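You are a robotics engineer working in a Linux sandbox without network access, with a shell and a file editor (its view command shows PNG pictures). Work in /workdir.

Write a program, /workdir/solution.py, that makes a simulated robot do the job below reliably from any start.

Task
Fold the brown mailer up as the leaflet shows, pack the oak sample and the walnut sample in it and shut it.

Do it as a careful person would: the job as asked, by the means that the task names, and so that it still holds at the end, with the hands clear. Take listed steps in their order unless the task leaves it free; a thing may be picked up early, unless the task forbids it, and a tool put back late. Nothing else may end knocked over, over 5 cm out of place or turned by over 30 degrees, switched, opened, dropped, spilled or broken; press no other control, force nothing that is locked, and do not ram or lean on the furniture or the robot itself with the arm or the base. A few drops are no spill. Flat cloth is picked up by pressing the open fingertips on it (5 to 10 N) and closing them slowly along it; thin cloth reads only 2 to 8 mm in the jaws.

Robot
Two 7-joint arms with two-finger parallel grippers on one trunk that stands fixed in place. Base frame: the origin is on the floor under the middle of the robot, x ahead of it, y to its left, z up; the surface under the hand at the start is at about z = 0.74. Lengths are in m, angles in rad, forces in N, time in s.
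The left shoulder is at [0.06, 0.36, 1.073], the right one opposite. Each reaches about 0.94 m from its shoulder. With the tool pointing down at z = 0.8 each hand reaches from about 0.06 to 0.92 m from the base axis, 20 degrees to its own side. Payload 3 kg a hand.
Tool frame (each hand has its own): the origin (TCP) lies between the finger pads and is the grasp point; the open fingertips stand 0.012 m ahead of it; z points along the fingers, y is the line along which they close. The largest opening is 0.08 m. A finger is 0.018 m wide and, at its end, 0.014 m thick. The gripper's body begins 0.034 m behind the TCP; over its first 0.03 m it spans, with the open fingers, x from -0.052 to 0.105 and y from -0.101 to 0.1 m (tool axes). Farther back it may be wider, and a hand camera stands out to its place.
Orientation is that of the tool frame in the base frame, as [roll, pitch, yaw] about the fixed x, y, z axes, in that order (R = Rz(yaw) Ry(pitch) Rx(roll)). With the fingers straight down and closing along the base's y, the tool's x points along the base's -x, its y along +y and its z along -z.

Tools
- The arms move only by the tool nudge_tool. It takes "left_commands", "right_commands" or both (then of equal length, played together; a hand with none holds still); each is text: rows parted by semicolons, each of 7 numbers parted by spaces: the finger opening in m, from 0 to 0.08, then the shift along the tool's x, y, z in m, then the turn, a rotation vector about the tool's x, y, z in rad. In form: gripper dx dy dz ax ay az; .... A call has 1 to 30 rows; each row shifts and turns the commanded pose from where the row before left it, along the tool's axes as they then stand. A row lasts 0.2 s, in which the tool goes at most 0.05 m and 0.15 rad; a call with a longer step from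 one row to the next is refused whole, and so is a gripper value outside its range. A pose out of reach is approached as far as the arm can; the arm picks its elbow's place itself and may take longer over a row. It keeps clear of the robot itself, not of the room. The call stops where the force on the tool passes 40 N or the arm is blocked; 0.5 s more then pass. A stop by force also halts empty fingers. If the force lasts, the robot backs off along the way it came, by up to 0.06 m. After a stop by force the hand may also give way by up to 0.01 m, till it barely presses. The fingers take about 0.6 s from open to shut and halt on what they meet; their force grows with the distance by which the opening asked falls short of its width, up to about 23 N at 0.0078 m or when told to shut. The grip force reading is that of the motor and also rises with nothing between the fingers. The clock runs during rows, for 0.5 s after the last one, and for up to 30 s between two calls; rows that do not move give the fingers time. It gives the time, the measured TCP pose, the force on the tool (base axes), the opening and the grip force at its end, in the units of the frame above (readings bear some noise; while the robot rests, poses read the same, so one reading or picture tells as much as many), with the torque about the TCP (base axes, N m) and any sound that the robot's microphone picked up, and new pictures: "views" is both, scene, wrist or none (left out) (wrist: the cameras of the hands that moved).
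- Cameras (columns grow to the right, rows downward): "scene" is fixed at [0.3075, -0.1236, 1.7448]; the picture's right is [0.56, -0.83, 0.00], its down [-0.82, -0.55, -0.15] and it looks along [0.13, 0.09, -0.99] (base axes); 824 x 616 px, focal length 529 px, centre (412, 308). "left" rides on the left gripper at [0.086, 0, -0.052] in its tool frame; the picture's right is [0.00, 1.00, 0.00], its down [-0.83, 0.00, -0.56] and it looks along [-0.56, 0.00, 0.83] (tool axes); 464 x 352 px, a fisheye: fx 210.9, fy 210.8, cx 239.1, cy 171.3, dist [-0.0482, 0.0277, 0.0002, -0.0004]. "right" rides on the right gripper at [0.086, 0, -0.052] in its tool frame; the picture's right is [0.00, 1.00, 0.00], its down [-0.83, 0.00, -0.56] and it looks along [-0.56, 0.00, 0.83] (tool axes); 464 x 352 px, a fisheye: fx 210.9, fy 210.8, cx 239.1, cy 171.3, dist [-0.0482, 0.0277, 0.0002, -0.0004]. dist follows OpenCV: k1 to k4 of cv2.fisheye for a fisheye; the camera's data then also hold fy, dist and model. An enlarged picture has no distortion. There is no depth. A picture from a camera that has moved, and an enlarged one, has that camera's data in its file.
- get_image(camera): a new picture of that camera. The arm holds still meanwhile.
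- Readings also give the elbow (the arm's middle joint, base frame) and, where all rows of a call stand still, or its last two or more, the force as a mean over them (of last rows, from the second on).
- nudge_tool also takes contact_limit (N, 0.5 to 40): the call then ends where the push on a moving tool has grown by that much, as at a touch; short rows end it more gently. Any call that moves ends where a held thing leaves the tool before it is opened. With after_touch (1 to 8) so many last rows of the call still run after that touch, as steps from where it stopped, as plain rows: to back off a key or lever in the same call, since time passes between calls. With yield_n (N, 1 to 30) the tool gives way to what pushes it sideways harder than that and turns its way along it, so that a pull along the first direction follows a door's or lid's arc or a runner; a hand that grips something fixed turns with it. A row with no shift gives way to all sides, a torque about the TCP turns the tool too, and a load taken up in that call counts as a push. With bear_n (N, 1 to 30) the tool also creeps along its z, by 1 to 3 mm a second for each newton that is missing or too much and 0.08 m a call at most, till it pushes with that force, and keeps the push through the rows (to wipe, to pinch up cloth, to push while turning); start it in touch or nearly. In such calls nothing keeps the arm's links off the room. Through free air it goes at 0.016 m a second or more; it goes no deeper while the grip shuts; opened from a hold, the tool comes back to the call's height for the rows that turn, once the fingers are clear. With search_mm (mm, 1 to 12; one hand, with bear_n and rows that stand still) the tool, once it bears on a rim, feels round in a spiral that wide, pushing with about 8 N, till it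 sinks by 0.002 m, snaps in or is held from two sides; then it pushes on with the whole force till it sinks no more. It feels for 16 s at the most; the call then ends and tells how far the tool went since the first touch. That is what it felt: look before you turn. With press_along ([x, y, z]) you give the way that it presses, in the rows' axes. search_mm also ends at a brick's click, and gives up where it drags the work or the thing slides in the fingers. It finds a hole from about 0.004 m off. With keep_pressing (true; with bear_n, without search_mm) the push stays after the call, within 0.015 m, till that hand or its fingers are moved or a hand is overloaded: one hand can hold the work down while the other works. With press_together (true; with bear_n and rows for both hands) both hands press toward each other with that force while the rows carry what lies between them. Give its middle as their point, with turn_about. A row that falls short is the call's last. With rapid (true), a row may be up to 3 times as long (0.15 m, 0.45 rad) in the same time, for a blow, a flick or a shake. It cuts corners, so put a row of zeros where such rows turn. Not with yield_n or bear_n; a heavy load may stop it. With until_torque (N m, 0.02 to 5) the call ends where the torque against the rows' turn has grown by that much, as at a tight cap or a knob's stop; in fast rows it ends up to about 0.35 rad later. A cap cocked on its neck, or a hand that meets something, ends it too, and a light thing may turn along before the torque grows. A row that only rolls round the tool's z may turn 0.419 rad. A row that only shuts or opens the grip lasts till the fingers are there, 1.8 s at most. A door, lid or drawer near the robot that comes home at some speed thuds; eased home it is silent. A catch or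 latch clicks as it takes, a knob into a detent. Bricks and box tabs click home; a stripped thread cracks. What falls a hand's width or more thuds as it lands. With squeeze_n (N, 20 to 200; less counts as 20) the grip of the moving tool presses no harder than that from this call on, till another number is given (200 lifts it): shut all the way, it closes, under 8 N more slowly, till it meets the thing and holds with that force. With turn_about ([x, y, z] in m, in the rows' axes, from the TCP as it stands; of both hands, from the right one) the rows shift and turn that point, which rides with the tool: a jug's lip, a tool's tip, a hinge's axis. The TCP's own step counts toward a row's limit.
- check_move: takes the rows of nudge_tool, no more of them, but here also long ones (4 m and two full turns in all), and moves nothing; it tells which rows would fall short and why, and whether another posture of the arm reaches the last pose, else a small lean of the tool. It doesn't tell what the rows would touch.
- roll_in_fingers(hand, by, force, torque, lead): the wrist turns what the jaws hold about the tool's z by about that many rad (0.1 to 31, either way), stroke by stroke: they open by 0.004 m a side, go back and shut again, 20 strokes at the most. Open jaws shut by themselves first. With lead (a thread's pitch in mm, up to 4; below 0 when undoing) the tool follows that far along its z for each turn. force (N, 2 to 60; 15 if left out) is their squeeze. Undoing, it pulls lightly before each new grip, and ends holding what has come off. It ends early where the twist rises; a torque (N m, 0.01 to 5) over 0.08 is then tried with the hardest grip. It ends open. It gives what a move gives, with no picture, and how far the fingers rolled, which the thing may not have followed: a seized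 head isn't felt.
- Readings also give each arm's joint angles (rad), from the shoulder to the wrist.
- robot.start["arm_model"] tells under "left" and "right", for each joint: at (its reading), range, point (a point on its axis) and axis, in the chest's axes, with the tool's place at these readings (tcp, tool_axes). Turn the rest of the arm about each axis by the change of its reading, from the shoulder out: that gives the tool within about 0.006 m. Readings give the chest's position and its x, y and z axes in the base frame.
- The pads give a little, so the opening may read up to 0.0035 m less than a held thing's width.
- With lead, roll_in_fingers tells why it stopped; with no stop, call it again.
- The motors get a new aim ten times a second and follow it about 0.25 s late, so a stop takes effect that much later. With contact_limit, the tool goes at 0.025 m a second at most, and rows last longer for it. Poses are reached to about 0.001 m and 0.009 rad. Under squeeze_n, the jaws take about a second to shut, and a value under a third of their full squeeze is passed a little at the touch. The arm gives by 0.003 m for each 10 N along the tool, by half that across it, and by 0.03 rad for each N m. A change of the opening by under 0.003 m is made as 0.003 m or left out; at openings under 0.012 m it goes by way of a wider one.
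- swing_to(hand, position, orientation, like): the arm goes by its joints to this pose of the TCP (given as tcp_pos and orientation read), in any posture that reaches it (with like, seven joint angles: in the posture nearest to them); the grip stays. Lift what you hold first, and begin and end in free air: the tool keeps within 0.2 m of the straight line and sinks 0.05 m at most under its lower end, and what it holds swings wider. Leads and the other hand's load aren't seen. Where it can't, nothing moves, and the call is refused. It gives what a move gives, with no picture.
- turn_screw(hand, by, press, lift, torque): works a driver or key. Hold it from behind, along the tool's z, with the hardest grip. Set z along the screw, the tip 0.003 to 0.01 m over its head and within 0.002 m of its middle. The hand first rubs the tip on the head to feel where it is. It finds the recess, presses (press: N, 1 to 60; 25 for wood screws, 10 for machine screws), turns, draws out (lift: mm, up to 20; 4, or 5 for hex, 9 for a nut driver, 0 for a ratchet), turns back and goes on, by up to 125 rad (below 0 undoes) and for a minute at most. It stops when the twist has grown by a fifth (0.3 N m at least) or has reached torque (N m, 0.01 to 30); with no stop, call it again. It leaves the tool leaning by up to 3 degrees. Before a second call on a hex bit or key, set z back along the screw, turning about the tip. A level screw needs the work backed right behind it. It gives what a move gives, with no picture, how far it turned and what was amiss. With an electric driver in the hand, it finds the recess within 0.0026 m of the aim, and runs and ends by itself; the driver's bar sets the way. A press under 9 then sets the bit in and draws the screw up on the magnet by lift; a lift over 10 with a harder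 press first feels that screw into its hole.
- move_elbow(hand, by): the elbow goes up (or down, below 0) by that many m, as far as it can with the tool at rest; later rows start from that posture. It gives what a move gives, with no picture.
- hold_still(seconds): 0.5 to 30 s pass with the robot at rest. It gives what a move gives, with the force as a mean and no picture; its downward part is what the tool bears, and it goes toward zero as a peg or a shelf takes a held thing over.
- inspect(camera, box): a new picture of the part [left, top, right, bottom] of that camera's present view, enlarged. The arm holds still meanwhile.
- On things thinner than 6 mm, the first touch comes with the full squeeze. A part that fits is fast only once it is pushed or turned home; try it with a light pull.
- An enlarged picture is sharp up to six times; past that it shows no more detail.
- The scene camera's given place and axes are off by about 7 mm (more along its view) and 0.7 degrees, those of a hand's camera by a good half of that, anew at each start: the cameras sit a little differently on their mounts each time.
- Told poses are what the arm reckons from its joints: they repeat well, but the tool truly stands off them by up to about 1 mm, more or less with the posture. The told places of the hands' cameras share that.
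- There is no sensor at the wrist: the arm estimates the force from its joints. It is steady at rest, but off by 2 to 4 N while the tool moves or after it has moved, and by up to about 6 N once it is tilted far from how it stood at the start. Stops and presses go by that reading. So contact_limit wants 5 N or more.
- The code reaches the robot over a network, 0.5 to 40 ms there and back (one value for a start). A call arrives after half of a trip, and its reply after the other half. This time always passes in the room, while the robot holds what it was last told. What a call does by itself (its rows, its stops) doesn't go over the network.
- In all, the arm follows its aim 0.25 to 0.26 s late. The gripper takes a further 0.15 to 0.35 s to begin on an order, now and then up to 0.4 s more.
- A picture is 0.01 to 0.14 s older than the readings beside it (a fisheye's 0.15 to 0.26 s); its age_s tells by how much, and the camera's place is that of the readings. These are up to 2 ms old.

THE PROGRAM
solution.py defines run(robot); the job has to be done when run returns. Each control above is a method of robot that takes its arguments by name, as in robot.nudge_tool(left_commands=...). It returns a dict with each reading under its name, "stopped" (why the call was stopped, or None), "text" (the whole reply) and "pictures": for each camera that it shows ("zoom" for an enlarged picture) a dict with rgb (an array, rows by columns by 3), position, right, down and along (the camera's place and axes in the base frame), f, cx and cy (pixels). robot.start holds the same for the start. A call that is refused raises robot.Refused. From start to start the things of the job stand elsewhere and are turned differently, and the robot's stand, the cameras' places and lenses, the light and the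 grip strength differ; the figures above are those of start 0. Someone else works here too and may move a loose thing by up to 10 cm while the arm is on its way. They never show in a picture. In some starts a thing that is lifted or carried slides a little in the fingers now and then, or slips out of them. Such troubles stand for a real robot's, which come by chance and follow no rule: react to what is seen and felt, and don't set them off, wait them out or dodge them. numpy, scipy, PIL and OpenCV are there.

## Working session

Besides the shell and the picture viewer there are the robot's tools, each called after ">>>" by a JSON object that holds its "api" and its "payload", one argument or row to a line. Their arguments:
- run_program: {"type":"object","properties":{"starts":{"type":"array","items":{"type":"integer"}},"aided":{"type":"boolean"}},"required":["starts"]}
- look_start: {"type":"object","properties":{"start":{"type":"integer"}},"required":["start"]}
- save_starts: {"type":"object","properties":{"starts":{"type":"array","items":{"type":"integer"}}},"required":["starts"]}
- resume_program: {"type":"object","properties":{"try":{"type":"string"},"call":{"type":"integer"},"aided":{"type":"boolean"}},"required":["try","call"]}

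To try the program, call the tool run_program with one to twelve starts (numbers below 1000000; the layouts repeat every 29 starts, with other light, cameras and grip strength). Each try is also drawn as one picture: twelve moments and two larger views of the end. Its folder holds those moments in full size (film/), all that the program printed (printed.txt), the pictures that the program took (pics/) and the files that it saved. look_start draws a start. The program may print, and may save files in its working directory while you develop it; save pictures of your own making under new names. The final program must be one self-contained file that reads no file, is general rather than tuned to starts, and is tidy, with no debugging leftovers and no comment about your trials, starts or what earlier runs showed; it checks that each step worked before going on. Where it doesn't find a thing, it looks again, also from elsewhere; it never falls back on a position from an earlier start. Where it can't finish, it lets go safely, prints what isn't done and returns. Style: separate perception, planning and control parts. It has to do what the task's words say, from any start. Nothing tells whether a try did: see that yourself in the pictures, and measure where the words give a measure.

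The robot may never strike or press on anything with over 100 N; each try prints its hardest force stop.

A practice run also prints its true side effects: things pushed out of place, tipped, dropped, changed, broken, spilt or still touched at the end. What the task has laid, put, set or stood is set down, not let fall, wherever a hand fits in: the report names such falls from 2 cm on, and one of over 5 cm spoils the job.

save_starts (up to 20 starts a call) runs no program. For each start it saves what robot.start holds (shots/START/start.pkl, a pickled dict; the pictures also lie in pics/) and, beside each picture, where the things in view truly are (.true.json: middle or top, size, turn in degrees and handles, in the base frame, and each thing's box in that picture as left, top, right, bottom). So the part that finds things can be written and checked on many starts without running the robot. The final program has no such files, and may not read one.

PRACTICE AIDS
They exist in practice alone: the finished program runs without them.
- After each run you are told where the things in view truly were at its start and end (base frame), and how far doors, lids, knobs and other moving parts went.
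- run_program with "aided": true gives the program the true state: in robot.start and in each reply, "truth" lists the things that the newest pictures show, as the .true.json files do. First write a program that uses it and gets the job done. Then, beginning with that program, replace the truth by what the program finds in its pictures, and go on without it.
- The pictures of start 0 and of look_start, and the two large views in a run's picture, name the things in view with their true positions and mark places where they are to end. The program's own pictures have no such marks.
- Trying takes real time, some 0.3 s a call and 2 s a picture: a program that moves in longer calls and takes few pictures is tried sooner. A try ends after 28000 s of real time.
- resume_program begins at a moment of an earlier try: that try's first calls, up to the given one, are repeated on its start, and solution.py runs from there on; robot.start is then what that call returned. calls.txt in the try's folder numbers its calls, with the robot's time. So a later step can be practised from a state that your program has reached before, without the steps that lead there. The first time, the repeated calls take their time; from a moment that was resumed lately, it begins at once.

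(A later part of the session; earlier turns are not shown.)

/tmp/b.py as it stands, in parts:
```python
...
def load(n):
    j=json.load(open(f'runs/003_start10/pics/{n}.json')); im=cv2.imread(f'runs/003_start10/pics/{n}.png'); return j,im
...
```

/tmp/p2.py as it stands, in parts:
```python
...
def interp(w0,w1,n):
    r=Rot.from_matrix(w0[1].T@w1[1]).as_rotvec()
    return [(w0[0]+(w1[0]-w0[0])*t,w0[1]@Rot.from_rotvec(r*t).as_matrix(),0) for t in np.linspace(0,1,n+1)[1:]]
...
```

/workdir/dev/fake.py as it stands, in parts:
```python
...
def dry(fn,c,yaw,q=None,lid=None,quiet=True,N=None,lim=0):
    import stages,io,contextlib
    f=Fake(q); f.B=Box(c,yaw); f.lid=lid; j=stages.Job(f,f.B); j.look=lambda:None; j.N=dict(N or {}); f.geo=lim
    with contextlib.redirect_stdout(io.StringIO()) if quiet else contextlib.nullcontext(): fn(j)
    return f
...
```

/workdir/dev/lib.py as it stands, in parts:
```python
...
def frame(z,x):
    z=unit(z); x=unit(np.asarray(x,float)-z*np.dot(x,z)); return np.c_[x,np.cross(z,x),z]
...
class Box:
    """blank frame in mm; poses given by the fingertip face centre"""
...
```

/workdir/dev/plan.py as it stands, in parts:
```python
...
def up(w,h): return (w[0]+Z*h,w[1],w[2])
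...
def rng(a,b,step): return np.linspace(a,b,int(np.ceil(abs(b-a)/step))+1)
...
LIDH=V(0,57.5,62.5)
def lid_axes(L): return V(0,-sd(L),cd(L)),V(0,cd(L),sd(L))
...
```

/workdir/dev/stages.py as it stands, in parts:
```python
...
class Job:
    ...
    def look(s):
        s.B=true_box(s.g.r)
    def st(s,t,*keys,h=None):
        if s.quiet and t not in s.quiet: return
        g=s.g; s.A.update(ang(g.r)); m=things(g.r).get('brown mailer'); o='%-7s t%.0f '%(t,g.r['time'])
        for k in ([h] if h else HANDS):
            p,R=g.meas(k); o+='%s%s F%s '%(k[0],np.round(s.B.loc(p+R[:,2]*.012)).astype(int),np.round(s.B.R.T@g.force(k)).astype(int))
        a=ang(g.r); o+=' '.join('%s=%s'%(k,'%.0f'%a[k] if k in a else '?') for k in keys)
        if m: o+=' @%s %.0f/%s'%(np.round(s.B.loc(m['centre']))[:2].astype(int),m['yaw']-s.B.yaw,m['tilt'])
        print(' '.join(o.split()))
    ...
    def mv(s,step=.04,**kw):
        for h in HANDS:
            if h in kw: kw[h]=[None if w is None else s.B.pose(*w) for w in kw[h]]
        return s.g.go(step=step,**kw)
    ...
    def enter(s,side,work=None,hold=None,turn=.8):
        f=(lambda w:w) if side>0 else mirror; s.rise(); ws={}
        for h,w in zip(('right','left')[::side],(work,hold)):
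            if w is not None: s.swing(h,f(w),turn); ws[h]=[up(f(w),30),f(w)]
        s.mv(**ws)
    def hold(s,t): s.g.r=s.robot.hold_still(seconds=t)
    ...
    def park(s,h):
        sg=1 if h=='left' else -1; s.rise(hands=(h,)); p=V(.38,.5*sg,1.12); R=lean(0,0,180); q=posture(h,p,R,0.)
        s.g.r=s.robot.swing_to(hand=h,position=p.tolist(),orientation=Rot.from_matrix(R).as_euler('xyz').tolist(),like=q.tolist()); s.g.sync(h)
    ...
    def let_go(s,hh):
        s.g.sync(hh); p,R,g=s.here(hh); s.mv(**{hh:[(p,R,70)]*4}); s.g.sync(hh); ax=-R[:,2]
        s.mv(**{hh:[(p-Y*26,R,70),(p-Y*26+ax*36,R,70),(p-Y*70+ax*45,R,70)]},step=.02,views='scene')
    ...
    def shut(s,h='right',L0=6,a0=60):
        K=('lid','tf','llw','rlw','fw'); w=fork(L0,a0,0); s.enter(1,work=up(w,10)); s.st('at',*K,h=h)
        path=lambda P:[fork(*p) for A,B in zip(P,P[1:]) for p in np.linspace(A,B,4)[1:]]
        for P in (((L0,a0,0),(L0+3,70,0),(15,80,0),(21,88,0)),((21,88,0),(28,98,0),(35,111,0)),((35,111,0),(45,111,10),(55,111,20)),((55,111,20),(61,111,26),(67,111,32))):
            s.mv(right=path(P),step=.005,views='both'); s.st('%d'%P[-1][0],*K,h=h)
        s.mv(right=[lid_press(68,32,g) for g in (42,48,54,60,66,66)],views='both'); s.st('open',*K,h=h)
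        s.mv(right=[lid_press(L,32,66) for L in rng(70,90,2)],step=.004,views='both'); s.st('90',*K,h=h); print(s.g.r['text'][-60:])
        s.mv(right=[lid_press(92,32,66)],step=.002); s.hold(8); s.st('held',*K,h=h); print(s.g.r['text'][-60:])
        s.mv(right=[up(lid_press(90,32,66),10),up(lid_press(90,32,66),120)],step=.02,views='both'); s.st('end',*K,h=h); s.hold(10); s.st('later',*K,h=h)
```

```bash
cd /workdir; cat dev/plan.py
```

```text
"""hand paths in the blank frame (mm): waypoints are (fingertip centre, R, opening)"""
from lib import *
def corner(p,R,cx=0,cy=0,g=0):
    """waypoint that puts the fingertip point (cx,cy) at p"""
    return (np.asarray(p,float)-R[:,0]*cx-R[:,1]*cy,R,g)
def up(w,h): return (w[0]+Z*h,w[1],w[2])
def off(w,*d): return (w[0]+V(*d),w[1],w[2])
M=np.diag([-1.,1,1])
def mirror(w): return (M@w[0],M@w[1]@np.diag([1.,-1,1]),w[2])
def grip(w,g): return (w[0],w[1],g)
def press_at(u,v,R,g=0,z=3):
    low=min((R[:,0]*a+R[:,1]*b)[2] for a in (-9,9) for b in (-14-g/2,14+g/2))
    return (V(u,v,z-low),R,g)
def rng(a,b,step): return np.linspace(a,b,int(np.ceil(abs(b-a)/step))+1)
def chain(hinge,out,lengths,angles):
    """end of a row of panels (mid thickness), its direction and its upper normal"""
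    t=np.cumsum(angles); p=hinge+sum(l*(out*cd(q)+Z*sd(q)) for l,q in zip(lengths,t))
    return p,out*cd(t[-1])+Z*sd(t[-1]),Z*cd(t[-1])-out*sd(t[-1])
def touch(p,R,inward,depth,g=0):
    """the finger's face that looks inward meets p, depth mm above the tip"""
    a=R.T@inward
    if abs(a[0])>abs(a[1]): return corner(p+R[:,2]*depth,R,9*np.sign(a[0]),0,g)
    return corner(p+R[:,2]*depth,R,0,(14+g/2)*np.sign(a[1]),g)
# front wall
FW_HOLD=press_at(-25,15,lean(42,90,-90))
FWH=V(42,-56.5,1.5)
def fw_first(a,k):
    e,d,n=chain(FWH,-Y,[60.3],[a]); return touch(e+1.5*n-k*d,lean(10,90,0),Y,3.05)
def fw_push(a,k=5,m=0):
    R=lean(np.interp(a,(50,100,130,145),(0,33,33,26)),-90,0); e,d,n=chain(FWH,-Y,[60.3],[a])
    edge=e-k*d-1.5*n+R[:,2]*m
    face=FWH+np.interp(a,(75,130),(50,48))*d-1.5*n
    t=np.clip((a-62)/13,0,1)
    return corner(edge*(1-t)+face*t,R,0,14*np.sign(R[1,1]))
# back wall
def side_hold(s,u=180,v=0): return press_at(s*u,v,lean(22,90-90*s,90-90*s),60)
BWL=(61,109.6,53.9)
LID_HOLD=side_hold(-1,60,170)
def tf_first(a,k):
    e,d,n=chain(V(25,227.1,1.5),Y,[53.9],[a]); return touch(e+1.5*n-k*d,lean(14,-90,0),-Y,3.05)
def bw_push(a,k=0,m=10,t0=18):
    b=np.interp(a,(0,15,110,140),(0,13,13,7)); c=t0+np.interp(a,(0,15,110,140),(0,9,9,0)); u=np.interp(a,(15,70),(-40,15))
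    lam=np.interp(a,(20,70),(0,25)); R=rot(Y,np.interp(a,(15,60),(0,12)))@lean(lam,90,-90)
    if a<=90:
        e,d,n=chain(V(u,56.5,1.5),Y,BWL,(a,b,c)); w=np.clip((a+b+c+lam-75)/15,0,1)
        p=e-1.5*n-k*Y+m*((1-w)*lean(lam,90,-90)[:,2]-w*d)
    else:
        s=m+np.interp(a,(90,135),(0,110))
        e,d,n=chain(V(u,56.5,1.5),Y,(61,109.6-max(0,s-53.9),max(0,53.9-s)),(a,b,c)); p=e-1.5*n
    return corner(p,R,9,0)
# ears
def ear_dirs(a,s):
    """s: -1 front, 1 back; direction along the ear and normal of its outer face"""
    return V(cd(a),-s*sd(a),0),V(sd(a),s*cd(a),0)
def front_ear(a,back=0):
    e,m=ear_dirs(a,-1); R=lean(15,0,-90)
    return (V(89.8,-59,27)+np.interp(a,(0,90,150),(42,37,33))*e+(1.5+14*abs(m[0])+9*abs(m[1]))*m-Y*back,R,0)
def back_ear(a,back=0,g=72):
    e,m=ear_dirs(a,1); t=np.clip(a,0,90); R=rot(Z,-t)@lean(np.interp(t,(15,60),(24,12)),0,0); mt=ear_dirs(t,1)[1]
    p=V(89.8,61,31)+np.interp(a,(0,90,150),(32,35,42))*e+1.5*m+Y*back
    return (p+9*unit(R[:,0]*(1,1,0))-g/2*mt,R,g)
def wall_grip(u,a=85,z=33,tilt=0,g=0):
    """grip on the front wall; tilt leans the hand along the wall toward +u"""
    d=V(0,-cd(a),sd(a)); return (V(u,-56.5,1.5)+d*(z-1.5),rot(X,90-a)@lean(tilt,0,0),g)
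# side walls
SWL=(61,6.8,57.7)
def side_push(a,b,k,m,lam,g=60,v=-2):
    """a: outer wall, b: the two creases over it; k: preload; m: how far the fingertip reaches past the wall's end"""
    e,d,n=chain(V(93.3,v,1.5),X,SWL,(a,b*.6,b*.4)); R=lean(lam,180,-90); w=np.clip((a+b-lam-75)/15,0,1)
    p=e+np.interp(a+b,(20,60),(1.5,-1.5))*n-k*d+m*((1-w)*R[:,2]-w*d)
    return corner(p,R,0,-(14+g/2)*np.sign(R[0,1]),g)
def straddle(z,pad,g,v=-2):
    """pad: where the inner finger's pad stands"""
    return (V(pad+g/2,v,z),lean(0,0,-90),g)
def bw_push(a,k=0,m=10,t0=18,u0=-40):
    b=np.interp(a,(0,15,110,140,160),(0,13,13,6,0)); c=t0+np.interp(a,(0,15,110,140),(0,9,9,0)); u=np.interp(a,(15,70),(u0,15))
    lam=np.interp(a,(20,70,140,165),(0,25,25,12)); R=rot(Y,np.interp(a,(15,60),(0,12)))@lean(lam,90,-90)
    if a<=90:
        e,d,n=chain(V(u,56.5,1.5),Y,BWL,(a,b,c)); w=np.clip((a+b+c+lam-75)/15,0,1)
        p=e-1.5*n-k*Y+m*((1-w)*lean(lam,90,-90)[:,2]-w*d)
    else:
        r=224.5-m-np.interp(a,(90,135,160),(0,110,148))
        e,d,n=chain(V(u,56.5,1.5),Y,(min(r,61),np.clip(r-61,0,109.6),max(0,r-170.6)),(a,b,c)); p=e-1.5*n
    return corner(p,R,9,np.interp(a,(100,130),(0,14*np.sign(-R[2,1]))))
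def fw_second(a,k=0,m=12,u=20):
    R=lean(np.interp(a,(25,60,140,160),(14,22,22,10)),-90,-90); e,d,n=chain(V(u,-56.5,1.5),-Y,[60.3],[a]); w=np.clip((a-50)/15,0,1)
    return corner(e-1.5*n+k*Y+m*((1-w)*R[:,2]-w*d),R,-9,0)
def lowest(p,R,way,g=0):
    """waypoint that puts the fingertip corner that stands out farthest along way level with p"""
    c=max(((a,b) for a in (-9,9) for b in (-14-g/2,14+g/2)),key=lambda c:(R[:,0]*c[0]+R[:,1]*c[1])@way)
    return corner(p,R,*c,g)
CAM=[-65]
def fw_second(a,k=0,m=12,u=10):
    R=lean(np.interp(a,(25,60,140,160),(14,22,22,20)),-90,CAM[0]); e,d,n=chain(V(u,-56.5,1.5),-Y,[60.3],[a]); w=np.clip((a-50)/15,0,1)
    return lowest(e-1.5*n+k*Y+m*((1-w)*R[:,2]-w*d),R,Y)
def bw_hook(a,k=0,m=11,g=36,u=0):
    """the outer finger's pad lifts the tuck flap's edge"""
    b=np.interp(a,(0,12,25),(0,13,20)); c=np.interp(a,(0,5,15),(17,26,29)); R=lean(10,90,0)
    e,d,n=chain(V(u,56.5,1.5),Y,BWL,(a,b,c)); return corner(e-1.5*n-k*Y+m*R[:,2],R,0,g/2*np.sign(R[1,1]),g)
def bw_pinch(a,g=0,m=11,u=0):
    b=np.interp(a,(24,70),(20,14)); phi=np.interp(a,(24,60,110),(80,90,104)); R=lean(90-phi,90,0)
    e,d,n=chain(V(u,56.5,1.5),Y,BWL,(a,b,phi-a-b)); return (e-m*d,R,g)
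def bw_push(a,k=0,m=20,u=15):
    b=np.interp(a,(50,110,140,160),(10,14,8,0)); c=np.interp(a,(50,110,140),(3,10,0))
    lam=np.interp(a,(50,70,140,165),(28,28,25,12)); R=rot(Y,12)@lean(lam,90,-90)
    r=224.5-np.interp(a,(50,90,130,160),(m,m,130,168))
    if a<=90:
        e,d,n=chain(V(u,56.5,1.5),Y,BWL,(a,b,c)); w=np.clip((a+b+c+lam-85)/15,0,1)
        p=e-1.5*n-k*Y+m*((1-w)*lean(lam,90,-90)[:,2]-w*d)
    else:
        e,d,n=chain(V(u,56.5,1.5),Y,(min(r,61),np.clip(r-61,0,109.6),max(0,r-170.6)),(a,b,c)); p=e-1.5*n
    return corner(p,R,9,np.interp(a,(100,130),(0,14*np.sign(-R[2,1]))))
# flaps and lid
LIDH=V(0,57.5,62.5)
def lid_axes(L): return V(0,-sd(L),cd(L)),V(0,cd(L),sd(L))
def flap_push(kind,a,back=0,L=6,r=41):
    """the front finger folds the flap while the rear finger stays behind the lid"""
    d,n=lid_axes(L)
    if kind=='tuck': K=LIDH+109.6*d+40*X; e=d; side=X; t=18
    else: K=LIDH+58*d+82*X; e=X; side=d; t=20
    R=frame(-e*cd(t)-side*sd(t),side); out=r*cd(a)+1.5*sd(a); fwd=r*sd(a)-1.5*cd(a)
    pad=fwd-np.interp(a,(72,98),(14,0))-back; g=max(pad+2.5,0)
    return (K+e*(out+9*sd(t))+n*(g/2-pad),R,g)
def vee(L,a,ra=26,rb=31,u=0,gap=0):
    """the fingertips rest on the lid's top and on the tuck flap's face"""
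    d,n=lid_axes(L); e,m=lid_axes(L+a); K=LIDH+109.6*d+u*X; A=K-ra*d+1.5*n; B=K+rb*e+1.5*m
    y=unit(A-B); z=np.cross(y,X); return ((A+B)/2-y*gap/2,frame(z,X),np.linalg.norm(A-B)+gap)
def carry_pose(u,v,z,g): return (V(u,v,z),lean(8,-90,-90),g)
def carry_pose(u,v,z,g): return (V(u,v,z),lean(0,-90,-90),g)
def fork(L,a,lam,g=37,r=30,u=0):
    """the front fingertip rests on the tuck flap; lam leans the hand to the front"""
    d,n=lid_axes(L); e,m=lid_axes(L+a); R=rot(X,lam)@frame(-Z,X); y=rot(X,lam)@Y
    if L+a-lam<90: return (LIDH+109.6*d+u*X+(r+14)*e+1.5*m+y*(g/2+14),R,g)
    return (LIDH+109.6*d+u*X+r*e+1.5*m+y*g/2,R,g)
def lid_press(L,lam,g,r=30,u=0):
    """the rear fingertip's inner edge rests on the lid"""
    d,n=lid_axes(L); R=rot(X,lam)@frame(-Z,X); y=rot(X,lam)@Y
    return (LIDH+(109.6-r)*d+u*X+1.5*n-y*g/2,R,g)
def carry_pose(u,v,z,g): return (V(u,v,z),lean(4,-90,-90),g)
def front_ear(a,back=0):
    e,m=ear_dirs(a,-1); R=rot(X,np.interp(a,(0,90,140),(8,0,-6)))@lean(17,0,-90)
    r=np.interp(a,(0,90),(42,40)) if a<=90 else np.interp(a,(90,146),(22,32))
    return corner(V(89.8,-58.3-back,29)+r*e+1.5*m,R,-9 if a<=90 else 9,-14*np.sign(R[0,1]))
def back_ear(a,back=0,g=72):
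    e,m=ear_dirs(a,1); t=np.clip(a,0,90); R=rot(Z,-t)@lean(np.interp(t,(15,60),(24,12)),0,0); mt=ear_dirs(t,1)[1]
    p=V(89.8,np.interp(a,(0,90),(61,58.5)),29)+np.interp(a,(0,90,150),(32,32,42))*e+1.5*m+Y*back
    return (p+9*unit(R[:,0]*(1,1,0))-g/2*mt,R,g)
def back_ear(a,back=0,g=72):
    e,m=ear_dirs(a,1); t=np.clip(a,0,90); R=rot(Z,-t)@lean(np.interp(a,(15,60,100,146),(28,16,16,21)),0,0); mt=ear_dirs(t,1)[1]
    p=V(89.8,np.interp(a,(0,90),(61,58.5)),np.interp(a,(90,146),(31,36)))+np.interp(a,(0,90,150),(32,32,42))*e+1.5*m+Y*back
    return (p+9*unit(R[:,0]*(1,1,0))-g/2*mt,R,g)
def back_ear(a,back=0,g=72):
    e,m=ear_dirs(a,1); t=np.clip(a,0,90); R=rot(Z,-t)@lean(np.interp(a,(15,60,100,146),(28,16,16,21)),0,0); mt=ear_dirs(t,1)[1]
    p=V(89.8,np.interp(a,(0,90,110,146),(62,58.5,59,62.5)),np.interp(a,(90,146),(31,36)))+np.interp(a,(0,90,150),(32,32,42))*e+1.5*m+Y*back
    return (p+9*unit(R[:,0]*(1,1,0))-g/2*mt,R,g)
def lid_nudge(v): return (V(40,v,205),lean(0,0,-90),0)
def straddle(z,pad,g,v=-9):
    return (V(pad+g/2,v,z),lean(0,0,-90),g)
_side_push=side_push
def side_push(a,b,k,m,lam,g=60): return _side_push(a,b,k,m,lam,g,np.interp(a,(0,60),(-2,-9)))
def side_first(b,k): return _side_push(b/10,b,k,np.interp(b,(30,50),(3.05,6)),12,0)
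def side_lift(a,back=0):
    b=np.interp(a,(0,15,70,91),(22,31,34,40)); w=_side_push(a,b,0,np.interp(a,(45,70,91),(12,22,19)),np.interp(a,(0,15,35,65,85),(-18,-28,-28,-10,0)),np.interp(a,(40,86),(0,60)),np.interp(a,(30,80),(-2,-9)))
    return off(w,back,0,0)
```

```bash
cd /workdir; cat dev/geo.py; cat dev/fake.py; cat dev/arm.py; cat dev/mont.py
```

```text
"""offline geometry in the blank frame, mm"""
from lib import *
from scipy.spatial import ConvexHull
def uniq(a):
    o=[]
    for v in a:
        v=v/np.linalg.norm(v)
        if not any(abs(v@w)>.999 for w in o): o.append(v)
    return np.array(o)
class Cv:
    def __init__(s,v,n=None,e=None,f=None):
        s.v=np.array(v,float)
        if n is None:
            h=ConvexHull(s.v); n=uniq(h.equations[:,:3]); e=[]; f=[]
            for i,nb in enumerate(h.neighbors):
                for j in nb:
                    if j>i and h.equations[i,:3]@h.equations[j,:3]<.999: e.append(np.cross(h.equations[i,:3],h.equations[j,:3]))
            e=uniq(e); seen=[]
            for q in h.equations:
                if any(np.allclose(q,w,atol=1e-6) for w in seen): continue
                seen.append(q); idx=np.where(abs(s.v@q[:3]+q[3])<1e-6)[0]; c=s.v[idx].mean(0); a=unit(s.v[idx[0]]-c); b=np.cross(q[:3],a)
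                f.append(idx[np.argsort(np.arctan2((s.v[idx]-c)@b,(s.v[idx]-c)@a))])
        s.n,s.e,s.f=n,e,f; s.c=s.v.mean(0); s.r=np.linalg.norm(s.v-s.c,axis=1).max()
    def at(s,R,t): return Cv(s.v@R.T+t,s.n@R.T,s.e@R.T,s.f)
def sep(a,b):
    d=np.linalg.norm(a.c-b.c)-a.r-b.r
    if d>40: return d
    x=np.cross(a.e[:,None],b.e[None]).reshape(-1,3); l=np.linalg.norm(x,axis=1); ax=np.r_[a.n,b.n,x[l>1e-3]/l[l>1e-3,None]]
    A=a.v@ax.T; B=b.v@ax.T
    return np.maximum(A.min(0)-B.max(0),B.min(0)-A.max(0)).max()
def box(x,y,z): return Cv([(a,b,c) for a in x for b in y for c in z])
def cyl(r,z,n=10): return Cv([(r*cd(a),r*sd(a),c) for a in np.arange(n)*360/n for c in z])
TIP={s:box((-9,9),(0,14*s),(-4,12)) for s in (1,-1)}
DIA={s:Cv([(x,y*s,z) for x in (-9,9) for y,z in ((0,-4),(14,-4),(10,-20),(24,-20))]) for s in (1,-1)}
ROOT={s:box((-10,10),(10*s,24*s),(-34,-20)) for s in (1,-1)}
BODY={'body':box((-21,21),(-101,101),(-100,-34)),'mid':box((-32,32),(-45,45),(-104,-75)),'cam':box((-15,15),(-22,22),(-14,14)).at(rot(Y,-34),V(90,0,-62)),
      'strut':Cv([(x,y,z) for y in (-12,12) for x,z in ((20,-98),(20,-82),(90,-62),(95,-80))]),'bbox':box((-52,-20),(-25,25),(-79,-41)),'l7':cyl(46,(-165,-104)),'l6':cyl(60,(-260,-165))}
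def hand(tip,R,g=0):
    t=np.asarray(tip,float)-R[:,2]*12; o={k:c.at(R,t) for k,c in BODY.items()}
    for s,n in ((1,'+'),(-1,'-')):
        for k,d in (('tip',TIP),('dia',DIA),('root',ROOT)): o[k+n]=d[s].at(R,t+R[:,1]*s*g/2)
    return o
def rect(u,v): return [(a,b) for a in u for b in v]
EAR=[(90.5,114.5),(116.3,112.7),(141.6,98.3),(141.6,63),(138,58.7),(90.5,58.5)]
WING=[(82.5,119),(89.7,120.7),(96,123),(106.8,130.6),(116,140),(133,165.4),(133,201.3),(82.6,220)]
TUCK=[(77,227.1),(77,257),(75.6,267),(71,274),(63.5,279),(55,281)]
PAN={'base':(None,None,None,rect((-93.3,93.3),(-56.5,56.5))),
 'fw':('base',(0,-56.5),-X,rect((-89.7,89.7),(-116.8,-56.5))),'bw':('base',(0,56.5),X,rect((-89.7,89.7),(117.5,56.5))),
 'lid':('bw',(0,117.5),X,rect((-82.4,82.4),(117.5,227.1))),'tf':('lid',(0,227.1),X,TUCK+[(-a,b) for a,b in TUCK])}
for n,s in (('r',1),('l',-1)):
    m=lambda P,t=1:[(a*s,b*t) for a,b in P]; ax=-Y*s
    PAN[n+'fe']=('fw',(89.8*s,0),ax,m(EAR,-1)); PAN[n+'be']=('bw',(89.8*s,0),ax,m(EAR)); PAN[n+'lw']=('lid',(82*s,0),ax,m(WING))
    PAN[n+'ow']=('base',(93.3*s,0),ax,m(rect((94,154.3),(-57.6,57.6)))); PAN[n+'wt']=(n+'ow',(154.3*s,0),ax,m(rect((154.3,161.1),(-53.5,53.5))))
    PAN[n+'iw']=(n+'wt',(161.1*s,0),ax,m([(161.1,53.2),(161.1,-53.2),(218.8,50.3),(218.8,-50.3)]))
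    for t in (1,-1): PAN[n+'tab%d'%t]=(n+'iw',(161.1*s,0),ax,m([(218.8,17.5),(218.8,41),(222,20.5),(222,38)],t))
SHAPE={k:Cv([(a,b,z) for a,b in p[3] for z in (0,3)]) for k,p in PAN.items()}
def frames(A):
    T={'base':(np.eye(3),np.zeros(3))}
    for k,(par,pv,ax,_) in PAN.items():
        if par is None: continue
        R0,t0=T[par]; R=rot(ax,A.get(k,0)); p=V(*pv,1.5); T[k]=(R0@R,R0@(p-R@p)+t0)
    return T
def panels(A): return {k:SHAPE[k].at(*T) for k,T in frames(A).items()}
def near(A,B,lim=8):
    o=[(sep(a,b),i,j) for i,a in A.items() for j,b in B.items()]
    return sorted((round(float(d),1),i,j) for d,i,j in o if d<lim)
def table(H,lim=6): return sorted((round(float(c.v[:,2].min()),1),k,'table') for k,c in H.items() if c.v[:,2].min()<lim)
def report(tag,A,*hs,lim=5):
    P=panels(A); H=[hand(*h) for h in hs]; f=lambda L:' '.join('%s/%s:%g'%(i,j,d) for d,i,j in L[:5])
    t='%s'%tag
    for i,h in enumerate(H): t+=' | h%d '%i+f(sorted(near(h,P,lim)+table(h,lim)))
    if len(H)==2: t+=' | hh '+f(near(H[0],H[1],25)[:3])
    print(t)
def draw(A,hs,views=((90,0),(0,0),(-50,35)),size=420,scale=1.,c=(0,20,90)):
    objs=[(c_,(120,170,210)) for c_ in panels(A).values()]
    for h,col in zip(hs,((200,200,255),(255,210,190))): objs+=[(c_,col) for c_ in hand(*h).values()]
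    out=[]
    for az,el in views:
        d=-V(cd(az-90)*cd(el),sd(az-90)*cd(el),sd(el)); r=unit(np.cross(d,Z)); dn=np.cross(d,r); im=np.full((size,size,3),255,np.uint8); zb=np.full((size,size),1e9)
        yy,xx=np.mgrid[:size,:size]
        for o,col in objs:
            q=(o.v-c)@np.c_[r,dn,d]; q[:,:2]=q[:,:2]*scale+size/2
            for f in o.f:
                p=q[f]; n=np.cross(p[1]-p[0],p[2]-p[0])
                if abs(n[2])<1e-6: continue
                m=np.zeros((size,size),np.uint8); cv2.fillConvexPoly(m,np.round(p[:,:2]).astype(np.int32),1); cv2.polylines(m,[np.round(p[:,:2]).astype(np.int32)],True,2)
                i=np.nonzero(m); z=np.clip(p[0,2]-(n[0]*(i[1]-p[0,0])+n[1]*(i[0]-p[0,1]))/n[2],p[:,2].min(),p[:,2].max()); ok=z<zb[i]+.3; j=(i[0][ok],i[1][ok])
                zb[j]=z[ok]; im[j]=np.where((m[j]==2)[:,None],40,np.array(col)*(.6+.4*abs(unit(n)[2])))
        if el==0: y=int(size/2+c[2]*scale); im[y]=(0,160,0)
        out.append(im)
    return np.hstack(out)
"""a kinematic stand-in for the robot: reach, joint ends, arm to arm and arm to lid"""
from arm import *
import arm,geo
class Fake:
    class Refused(Exception): pass
    def __init__(s,q=None):
        s.q={h:ARM[h].q0.copy() for h in HANDS} if q is None else {h:np.array(a,float) for h,a in zip(HANDS,q)}
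        s.t=0; s.g={h:.08 for h in HANDS}; s.cmd={h:ARM[h].fk(s.q[h])[:2] for h in HANDS}; s.B=None; s.lid=None; s.reset(); s.start=s.reply(); s.calls=0; s.hits={}; s.job=None; s.geo=False
    def reset(s): s.worst={'lim':(9,),'gap':(999,),'lid':(999,),'err':(0,),'trunk':(999,)}
    def reply(s):
        r={'time':s.t,'stopped':None,'text':'','truth':[]}
        for h in HANDS:
            p,R=ARM[h].fk(s.q[h])[:2]; r.update({h+'_tcp_pos':p,h+'_orientation':Rot.from_matrix(R).as_euler('xyz'),h+'_force':[0,0,0],h+'_ft_torque':[0,0,0],h+'_finger_force':0,h+'_gripper_width':s.g[h],h+'_joint angles':s.q[h].copy()})
        return r
    def check(s):
        if s.geo:
            B=s.job.B; P=geo.panels(s.job.N); Hs=[]
            for h in HANDS:
                p,R=ARM[h].fk(s.q[h])[:2]; H=geo.hand(B.loc(p+R[:,2]*.012),B.R.T@R,s.g[h]*1e3); Hs.append(H)
                for d,i,j in geo.near(H,P,s.geo)+geo.table(H,s.geo):
                    k=(s.calls,h[0],i.rstrip('+-'),j); s.hits[k]=min(d,s.hits.get(k,99))
            for d,i,j in geo.near(*Hs,20): k=(s.calls,'hh',i,j); s.hits[k]=min(d,s.hits.get(k,99))
        C={h:ARM[h].caps(s.q[h]) for h in HANDS}; W=s.worst
        W['gap']=min(W['gap'],gap({k:C['left'][k] for k in ('fore','plate','hub','l6','l7')},{k:C['right'][k] for k in ('fore','plate','hub','l6','l7')})+(s.calls,))
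        for h in HANDS:
            m=np.minimum(s.q[h]-ARM[h].lim[:,0],ARM[h].lim[:,1]-s.q[h]); W['lim']=min(W['lim'],(round(float(m.min()),2),h[0]+str(m.argmin()+1),s.calls))
            if s.lid is not None:
                for k in ('fore','plate','hub','l6'):
                    a,b,r=C[h][k]; P=(a+np.linspace(0,1,12)[:,None]*(b-a)-s.B.o)@s.B.R*1e3
                    for lo,hi in s.lid:
                        W['lid']=min(W['lid'],(round(np.linalg.norm(np.maximum(np.maximum(lo-P,P-hi),0),axis=1).min()-r*1e3),h[0]+k,s.calls))
    def nudge_tool(s,left_commands=None,right_commands=None,**kw):
        s.calls+=1; rows={h:[np.array(r.split(),float) for r in c.split(';')] for h,c in zip(HANDS,(left_commands,right_commands)) if c}
        n=len(next(iter(rows.values())))
        for i in range(n):
            for h in rows:
                r=rows[h][i]; p,R=s.cmd[h]; s.g[h]=r[0]; k=int(max(1,np.linalg.norm(r[1:4])/.015,np.linalg.norm(r[4:])/.04))
                for t in np.linspace(0,1,k+1)[1:]:
                    c=(p+R@r[1:4]*t,R@Rot.from_rotvec(r[4:]*t).as_matrix()); s.q[h],e=ARM[h].ik(*c,s.q[h],n=6)
                s.cmd[h]=c; s.worst['err']=max(s.worst['err'],(round(e*1e3),h[0],s.calls))
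            if i%2==0 or i==n-1: s.check()
        s.t+=.2*n+.5; return s.reply()
    def hold_still(s,seconds): s.calls+=1; s.t+=seconds; return s.reply()
    def swing_to(s,hand,position,orientation,like):
        s.calls+=1; R=Rot.from_euler('xyz',orientation).as_matrix(); like=np.array(like)
        s.q[hand],e=ARM[hand].ik(np.array(position),R,like,lambda q:.5*(like-q)); s.cmd[hand]=(np.array(position),R); s.t+=3; s.worst['err']=max(s.worst['err'],(round(e*1e3),hand[0],s.calls)); return s.reply()
LID_UP=[(V(-133,56,0),V(133,70,165)),(V(-77,50,0),V(77,70,228))]
def dry(fn,c,yaw,q=None,lid=None,quiet=True,N=None,lim=0):
    import stages,io,contextlib
    f=Fake(q); f.B=Box(c,yaw); f.lid=lid; j=stages.Job(f,f.B); j.look=lambda:None; j.N=dict(N or {}); f.geo=lim
    with contextlib.redirect_stdout(io.StringIO()) if quiet else contextlib.nullcontext(): fn(j)
    return f
def hits(f,skip=('tip',)):
    o={}
    for (c,h,i,j),d in sorted(f.hits.items()):
        if i not in skip: o.setdefault((c,h),[]).append('%s/%s:%g'%(i,j,d))
    for k,v in o.items(): print(*k,*v)
"""arm kinematics and a capsule model (base frame, m)"""
from lib import *
import pickle
_S=pickle.load(open('/workdir/shots/0/start.pkl','rb'))
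def expm(w,a):
    K=np.array([[0,-w[2],w[1]],[w[2],0,-w[0]],[-w[1],w[0],0]]); return np.eye(3)+np.sin(a)*K+(1-np.cos(a))*K@K
class Arm:
    def __init__(s,h,start=_S):
        m=start['arm_model'][h]; c=np.array(start['chest position'])
        s.q0=np.array(m['at']); s.lim=np.array(m['range']); s.P=np.array(m['point'])+c; s.W=np.array([unit(a) for a in m['axis']]); s.t=np.array(m['tcp'])+c
        u,_,vt=np.linalg.svd(np.array(m['tool_axes']).T); s.T=u@vt
    def fk(s,q):
        R=np.eye(3); t=np.zeros(3); P=[]; W=[]
        for p,w,a in zip(s.P,s.W,q-s.q0):
            P.append(R@p+t); W.append(R@w); Q=expm(w,a); t=R@(p-Q@p)+t; R=R@Q
        return R@s.t+t,R@s.T,np.array(P),np.array(W)
    def ik(s,p,R,q,pull=None,n=60):
        q=np.array(q,float)
        for i in range(n):
            t,T,P,W=s.fk(q); e=np.r_[p-t,.3*Rot.from_matrix(R@T.T).as_rotvec()]; J=np.r_[np.cross(W,t-P).T,.3*W.T]
            Ji=J.T@np.linalg.inv(J@J.T+1e-5*np.eye(6)); d=Ji@e
            if pull is not None and i<n-8: d+=(np.eye(7)-Ji@J)@pull(q)
            elif np.abs(e).max()<1e-5: break
            q=np.clip(q+d*min(1,.3/max(np.abs(d).max(),1e-9)),s.lim[:,0],s.lim[:,1])
        return q,np.linalg.norm(e)
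    def caps(s,q):
        t,T,P,W=s.fk(q); w=P[4]; a6=W[5]; f=W[4]*np.sign(W[4]@(P[3]-w)); z=T[:,2]; o=t-z*.207
        return {'upper':(P[0],P[2],.065),'elbow':(P[3]-W[3]*.06,P[3]+W[3]*.06,.062),'fore':(P[3],w+f*.2,.06),'plate':(w+f*.2+a6*.075,w+a6*.1,.035),
                'hub':(w-a6*.0,w+a6*.08,.052),'l6':(w,o,.05),'l7':(o-z*.04,t-z*.13,.046),'body':(t-z*.065-T[:,1]*.07,t-z*.065+T[:,1]*.07,.035)}
def segd(a,b,c,d):
    t=np.linspace(0,1,14)[:,None]; A=a+(b-a)*t; B=c+(d-c)*t
    return np.linalg.norm(A[:,None]-B[None],axis=2).min()
def gap(C,D): return min((round(1e3*(segd(*a[:2],*b[:2])-a[2]-b[2])),i,j) for i,a in C.items() for j,b in D.items())
ARM={h:Arm(h) for h in HANDS}
def posture(h,p,R,turn=0.):
    """the posture nearest to an upright elbow; turn swings the elbow outward"""
    A=ARM[h]; sg=-1 if h=='left' else 1; d=p-R[:,2]*.2-A.P[0]; az=sg*np.arctan2(d[1],d[0]); cam=sg*np.arctan2(R[1,0],R[0,0]); mid=A.lim[6].mean()
    q7=(az-cam-mid)%(2*np.pi)-np.pi+mid
    like=V(az-turn,.3,turn,2.2,0,.7,q7)
    return A.ik(p,R,like,lambda q:V(.3,.1,.3,.1,.5,.1,0)*(like-q))[0]
import sys,glob
from PIL import Image, ImageDraw
# usage: mont.py run pattern [cols] [width] [first] [last]
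run=sorted(glob.glob('/workdir/runs/%s*'%sys.argv[1]))[-1] if sys.argv[1]!='last' else sorted(glob.glob('/workdir/runs/*'),key=lambda s:int(s.split('/')[-1].split('_')[0]))[-1]
fs=sorted(f for p in sys.argv[2].split(',') for f in glob.glob(run+'/'+p))
cols=int(sys.argv[3]) if len(sys.argv)>3 else 3; w=int(sys.argv[4]) if len(sys.argv)>4 else 520
if len(sys.argv)>5: fs=fs[int(sys.argv[5]):int(sys.argv[6]) if len(sys.argv)>6 else None]
h=w*3//4; W=Image.new('RGB',(w*cols,h*((len(fs)+cols-1)//cols)))
for i,f in enumerate(fs):
    im=Image.open(f).convert('RGB').resize((w,h),Image.LANCZOS); ImageDraw.Draw(im).text((3,3),f.split('/')[-1],fill=(255,255,0)); W.paste(im,(w*(i%cols),h*(i//cols)))
W.save('/tmp/m.png'); print(run,len(fs))
```

```bash
cd /workdir; cat runs/069_start0/printed.txt | tail -45; tail -32 runs/069_start0/calls.txt | cut -c1-150; ls runs/069_start0/pics | tail -20; ls runs/069_start0/film
```

```text
[0.5266 0.1016 0.7403] -91.57648611807281
60 [ 344. -103.    0.]
14 [316. -75.   0.]
width 0.0495
over t388 r[-30 -26 83] F[ 1 -3 0] @[0 0] -0/0
in t390 r[-29 -17 21] F[ 2 -2 0] fw=89 bw=89 lid=9 @[0 0] -0/0
out t394 r[-30 -70 130] F[ 1 -2 1] fw=89 bw=89 lid=9 @[0 0] -0/0
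[-29.   8.  11.] -3.0
swing right [ 0.1   0.04  0.25  2.03 -0.07  1.03  0.86] [-0.024, 0.044, 0.379, 2.026, -0.08, 1.026, 0.864] 2.0s None [-0.1  0.7  0.8]
60 [283. 103.   0.]
14 [283. 103.   0.]
width 0.0495
over t410 r[ 31 -26 84] F[ 1 -2 0] @[0 0] -0/0
in t413 r[ 31 -18 23] F[ 2 -3 0] fw=89 bw=89 lid=9 @[0 0] -0/0
out t416 r[ 30 -70 130] F[ 2 -2 1] fw=89 bw=89 lid=9 @[1 0] 1/0
[31.  6. 11.] -1.0
at t435 l[-14 -57 37] F[-2 1 14] r[125 66 122] F[ 4 -1 -2] tf=0 lid=9 rlw=0 fw=90 @[ 0 -1] 1/0
40 t437 l[-14 -57 37] F[-3 -1 17] r[118 47 120] F[ 5 0 -2] tf=0 lid=13 rlw=27 fw=90 @[ 0 -1] 1/0
88 t440 l[-14 -57 37] F[-2 0 16] r[ 88 34 119] F[ 4 -1 -1] tf=0 lid=12 rlw=87 fw=90 @[0 0] 1/1
140 t442 l[-14 -57 37] F[-1 2 12] r[ 55 38 119] F[ 3 -4 -1] tf=0 lid=7 rlw=139 fw=90 @[0 0] 1/0
held t450 l[-14 -57 37] F[-2 1 15] r[ 55 39 119] F[ 4 -3 -2] tf=0 lid=7 rlw=139 fw=90 @[0 0] 1/0
rel t453 l[-14 -57 37] F[-2 1 15] r[142 38 135] F[ 3 -2 -2] tf=0 lid=9 rlw=82 fw=90 @[0 0] 1/0
end t458 l[ -30 -129 74] F[-1 3 0] r[142 39 135] F[ 3 -2 -1] tf=0 lid=9 llw=0 rlw=82 @[0 0] 1/0
at t477 l[-125 67 122] F[-1 2 1] r[ 15 -58 36] F[ 5 -4 8] tf=0 lid=9 llw=0 fw=90 @[ 2 -2] 1/0
40 t480 l[-118 47 120] F[-3 4 -1] r[ 15 -58 36] F[ 4 -5 8] tf=0 lid=11 llw=26 fw=90 @[ 2 -2] 1/0
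88 t482 l[-88 35 118] F[-2 3 0] r[ 15 -58 36] F[ 4 -3 7] tf=0 lid=10 llw=84 fw=90 @[ 2 -1] -0/1
140 t485 l[-55 39 119] F[-2 2 1] r[ 15 -58 36] F[ 3 -1 8] tf=0 lid=6 llw=136 fw=90 @[ 2 -1] -0/0
held t493 l[-55 39 119] F[-1 2 1] r[ 15 -58 36] F[ 3 -2 8] tf=0 lid=6 llw=136 fw=89 @[ 2 -1] -0/0
rel t496 l[-143 39 135] F[ 1 1 -1] r[ 15 -58 36] F[ 4 -1 7] tf=0 lid=9 llw=80 fw=89 @[ 2 -1] -0/0
at t505 l[-40 57 216] F[0 5 1] r[ 15 -57 36] F[ 3 -1 8] tf=0 lid=9 llw=80 fw=89 @[ 2 -1] -0/0
40 t507 l[-40 39 206] F[-1 3 4] r[ 15 -58 36] F[ 4 -2 7] tf=10 lid=14 llw=80 fw=89 @[ 2 -1] -0/0
88 t510 l[-41 34 187] F[ 0 12 27] r[ 15 -60 31] F[ 1 -4 0] tf=61 lid=10 llw=80 fw=89 @[ 2 -3] 1/1
STOP stopped in row 3 (left hand): the force on the tool passed its limit at 41 N (the readings are from after the 
at stop    t=510.8 | l z0.9402 err(mm)[0. 0. 0.] a0.000 F[ 5.3  3.4 10.2] w0.0423 | r z0.7804 err(mm)[0. 0. 0.] a0.000 F[-2.9 -1.6  0.4] w0.0030
bw=89 fw=89 liw=98 llw=80 low=90 lwt=81 lid=12 riw=99 rlw=62 row=90 rwt=80 tf=58 @[0.523, 0.099, 0.741] -91.0 tilt 0
166 428.6 s nudge_tool
167 430.3 s nudge_tool
168 432.1 s nudge_tool
169 433.2 s nudge_tool
170 434.7 s nudge_tool
171 437.1 s nudge_tool
172 439.6 s nudge_tool
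173 442.4 s nudge_tool
174 449.9 s hold_still
175 453.0 s nudge_tool
176 455.6 s nudge_tool
177 457.6 s nudge_tool
178 460.6 s nudge_tool
179 464.4 s swing_to
180 468.6 s swing_to
181 470.5 s nudge_tool
182 472.2 s nudge_tool
183 474.0 s nudge_tool
184 475.1 s nudge_tool
185 476.6 s nudge_tool
186 479.9 s nudge_tool
187 482.4 s nudge_tool
188 485.2 s nudge_tool
189 492.7 s hold_still
190 495.9 s nudge_tool
191 497.8 s nudge_tool
192 502.3 s swing_to
193 503.3 s nudge_tool
194 504.9 s nudge_tool
195 507.2 s nudge_tool
196 509.8 s nudge_tool
197 510.8 s nudge_tool
227_left.json
227_left.png
228_left.json
228_left.png
229_left.json
229_left.png
231_left.json
231_left.png
233_left.json
233_left.png
233_scene.json
233_scene.png
237_left.json
237_left.png
238_left.json
238_left.png
239_left.json
239_left.png
240_left.json
240_left.png
00_239s.png
01_253s.png
02_283s.png
03_298s.png
04_335s.png
05_353s.png
06_388s.png
07_410s.png
08_453s.png
09_458s.png
10_496s.png
11_511s.png
```

View /workdir/runs/069_start0/film/11_511s.png

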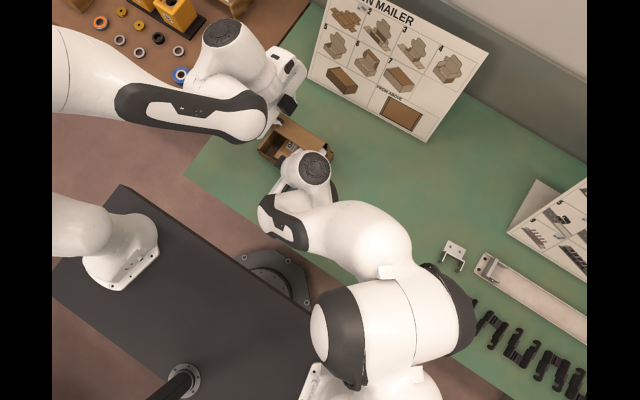

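```bash
cd /workdir; python3 dev/mont.py 069 'pics/23[37-9]_*.png,pics/240_*.png' 3 460
```

```text
/workdir/runs/069_start0 6
```

View /tmp/m.png

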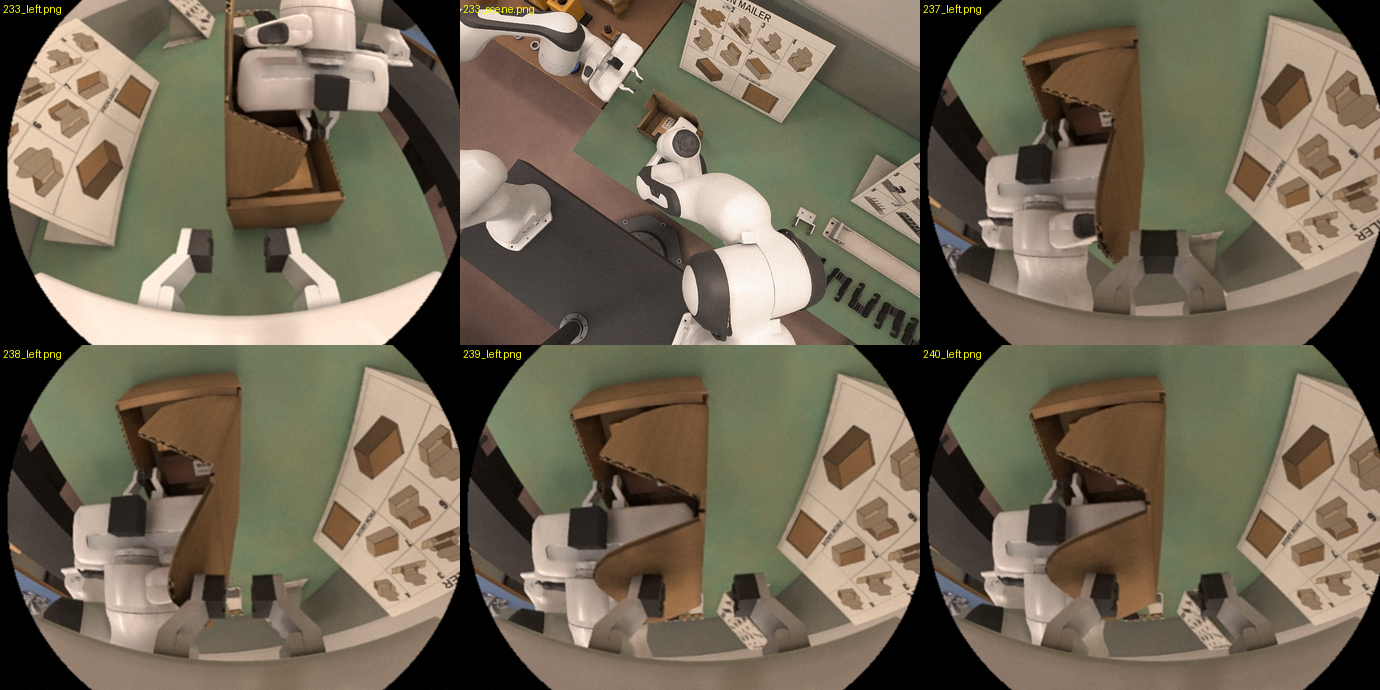

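```bash
cd /workdir; python3 - <<'E'
import json
t=json.load(open('shots/0/pics/000_scene.true.json'))
t=t.get('things',t) if isinstance(t,dict) else t
for a in t:
    if 'tuck' in a['name'] or a['name'].endswith('lid') or a['name']=='brown mailer': print(a)
E
cat >> dev/plan.py <<'E'
def edge_press(L,a,u=0,ahead=3):
    """the shut fingertips bear on the tuck flap's free edge, later on its face"""
    d,n=lid_axes(L); e,m=lid_axes(L+a); R=frame(-Z,X); K=LIDH+109.6*d+u*X
    if L+a<90: return (K+53.9*e+1.5*m+Y*ahead,R,0)
    return (K+(53.9-14-ahead)*e+1.5*m-Y*14,R,0)
E
cat >> dev/stages.py <<'E'
    def pretuck(s,h='right',top=100):
        K=('lid','tf','llw','rlw','fw'); L0=s.A.get('lid',9); a0=s.A.get('tf',0); w=edge_press(L0,a0); s.enter(1,work=up(w,6)); s.mv(right=[up(w,-1.5)],step=.002,views='wrist'); s.st('at',*K,h=h)
        Lof=lambda a:np.interp(a,(0,8,20,70),(L0,L0+3,L0+5,L0+7))
        for a,b in ((4,20),(24,48),(52,72),(76,top)):
            s.mv(right=[up(edge_press(Lof(t),t),-1.5) for t in rng(a,b,4)],step=.006,views='wrist'); s.st('%d'%b,*K,h=h)
        s.hold(6); s.st('held',*K,h=h)
        s.mv(right=[edge_press(Lof(t),t) for t in rng(top-6,50,8)]+[up(edge_press(Lof(50),50),25)],step=.012,views='both'); s.st('rel',*K,h=h); s.look()
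E
cat > solution.py <<'E'
import sys; sys.path.insert(0,'/workdir/dev')
from stages import *
def run(robot):
    s=Job(robot,Box((.5266,.1016),-91)); s.look()
    s.let_go('right'); s.st('end','lid','tf'); s.look(); s.park('left'); s.pretuck(); s.shut(L0=s.A['lid'],a0=s.A['tf'])
E
sed -i 's/w=fork(L0,a0,0); s.enter(1,work=up(w,10))/w=fork(L0,a0,0); s.mv(right=[up(w,35),up(w,10)])/' dev/stages.py
cd dev; python3 - <<'E'
from fake import *
def fn(j):
    j.pretuck(); j.shut(L0=11,a0=57)
f=dry(fn,(.5266,.1016),-91); print(f.worst,f.t)
E
```

```text
{'name': 'brown mailer', 'centre': [0.397, 0.05, 0.741], 'size': [0.186, 0.113, 0.003], 'yaw': -93.0, 'tilt': 0, 'foot_top_z': [0.74, 0.743], 'box': [305, 257, 418, 362]}
{'name': 'brown mailer lid', 'centre': [0.569, 0.039, 0.741], 'moves': 'turns', 'axis': [-0.06, -1.0, 0.0], 'pivot': [0.515, 0.043, 0.741], 'now': -0.0, 'shut_open': [90.0, 0.0], 'box': [366, 194, 466, 286]}
{'name': 'brown mailer tuck flap', 'centre': [0.651, 0.034, 0.741], 'handles': [[0.67, 0.033, 0.741]], 'moves': 'turns', 'axis': [-0.06, -1.0, 0.0], 'pivot': [0.624, 0.036, 0.741], 'now': -0.0, 'shut_open': [90.0, 0.0], 'box': [401, 179, 476, 240]}
{'lim': (0.81, 'l4', 1), 'gap': (93, 'l6', 'l6', 3), 'lid': (999,), 'err': (0, 'r', 20), 'trunk': (999,)} 59.70000000000001
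```

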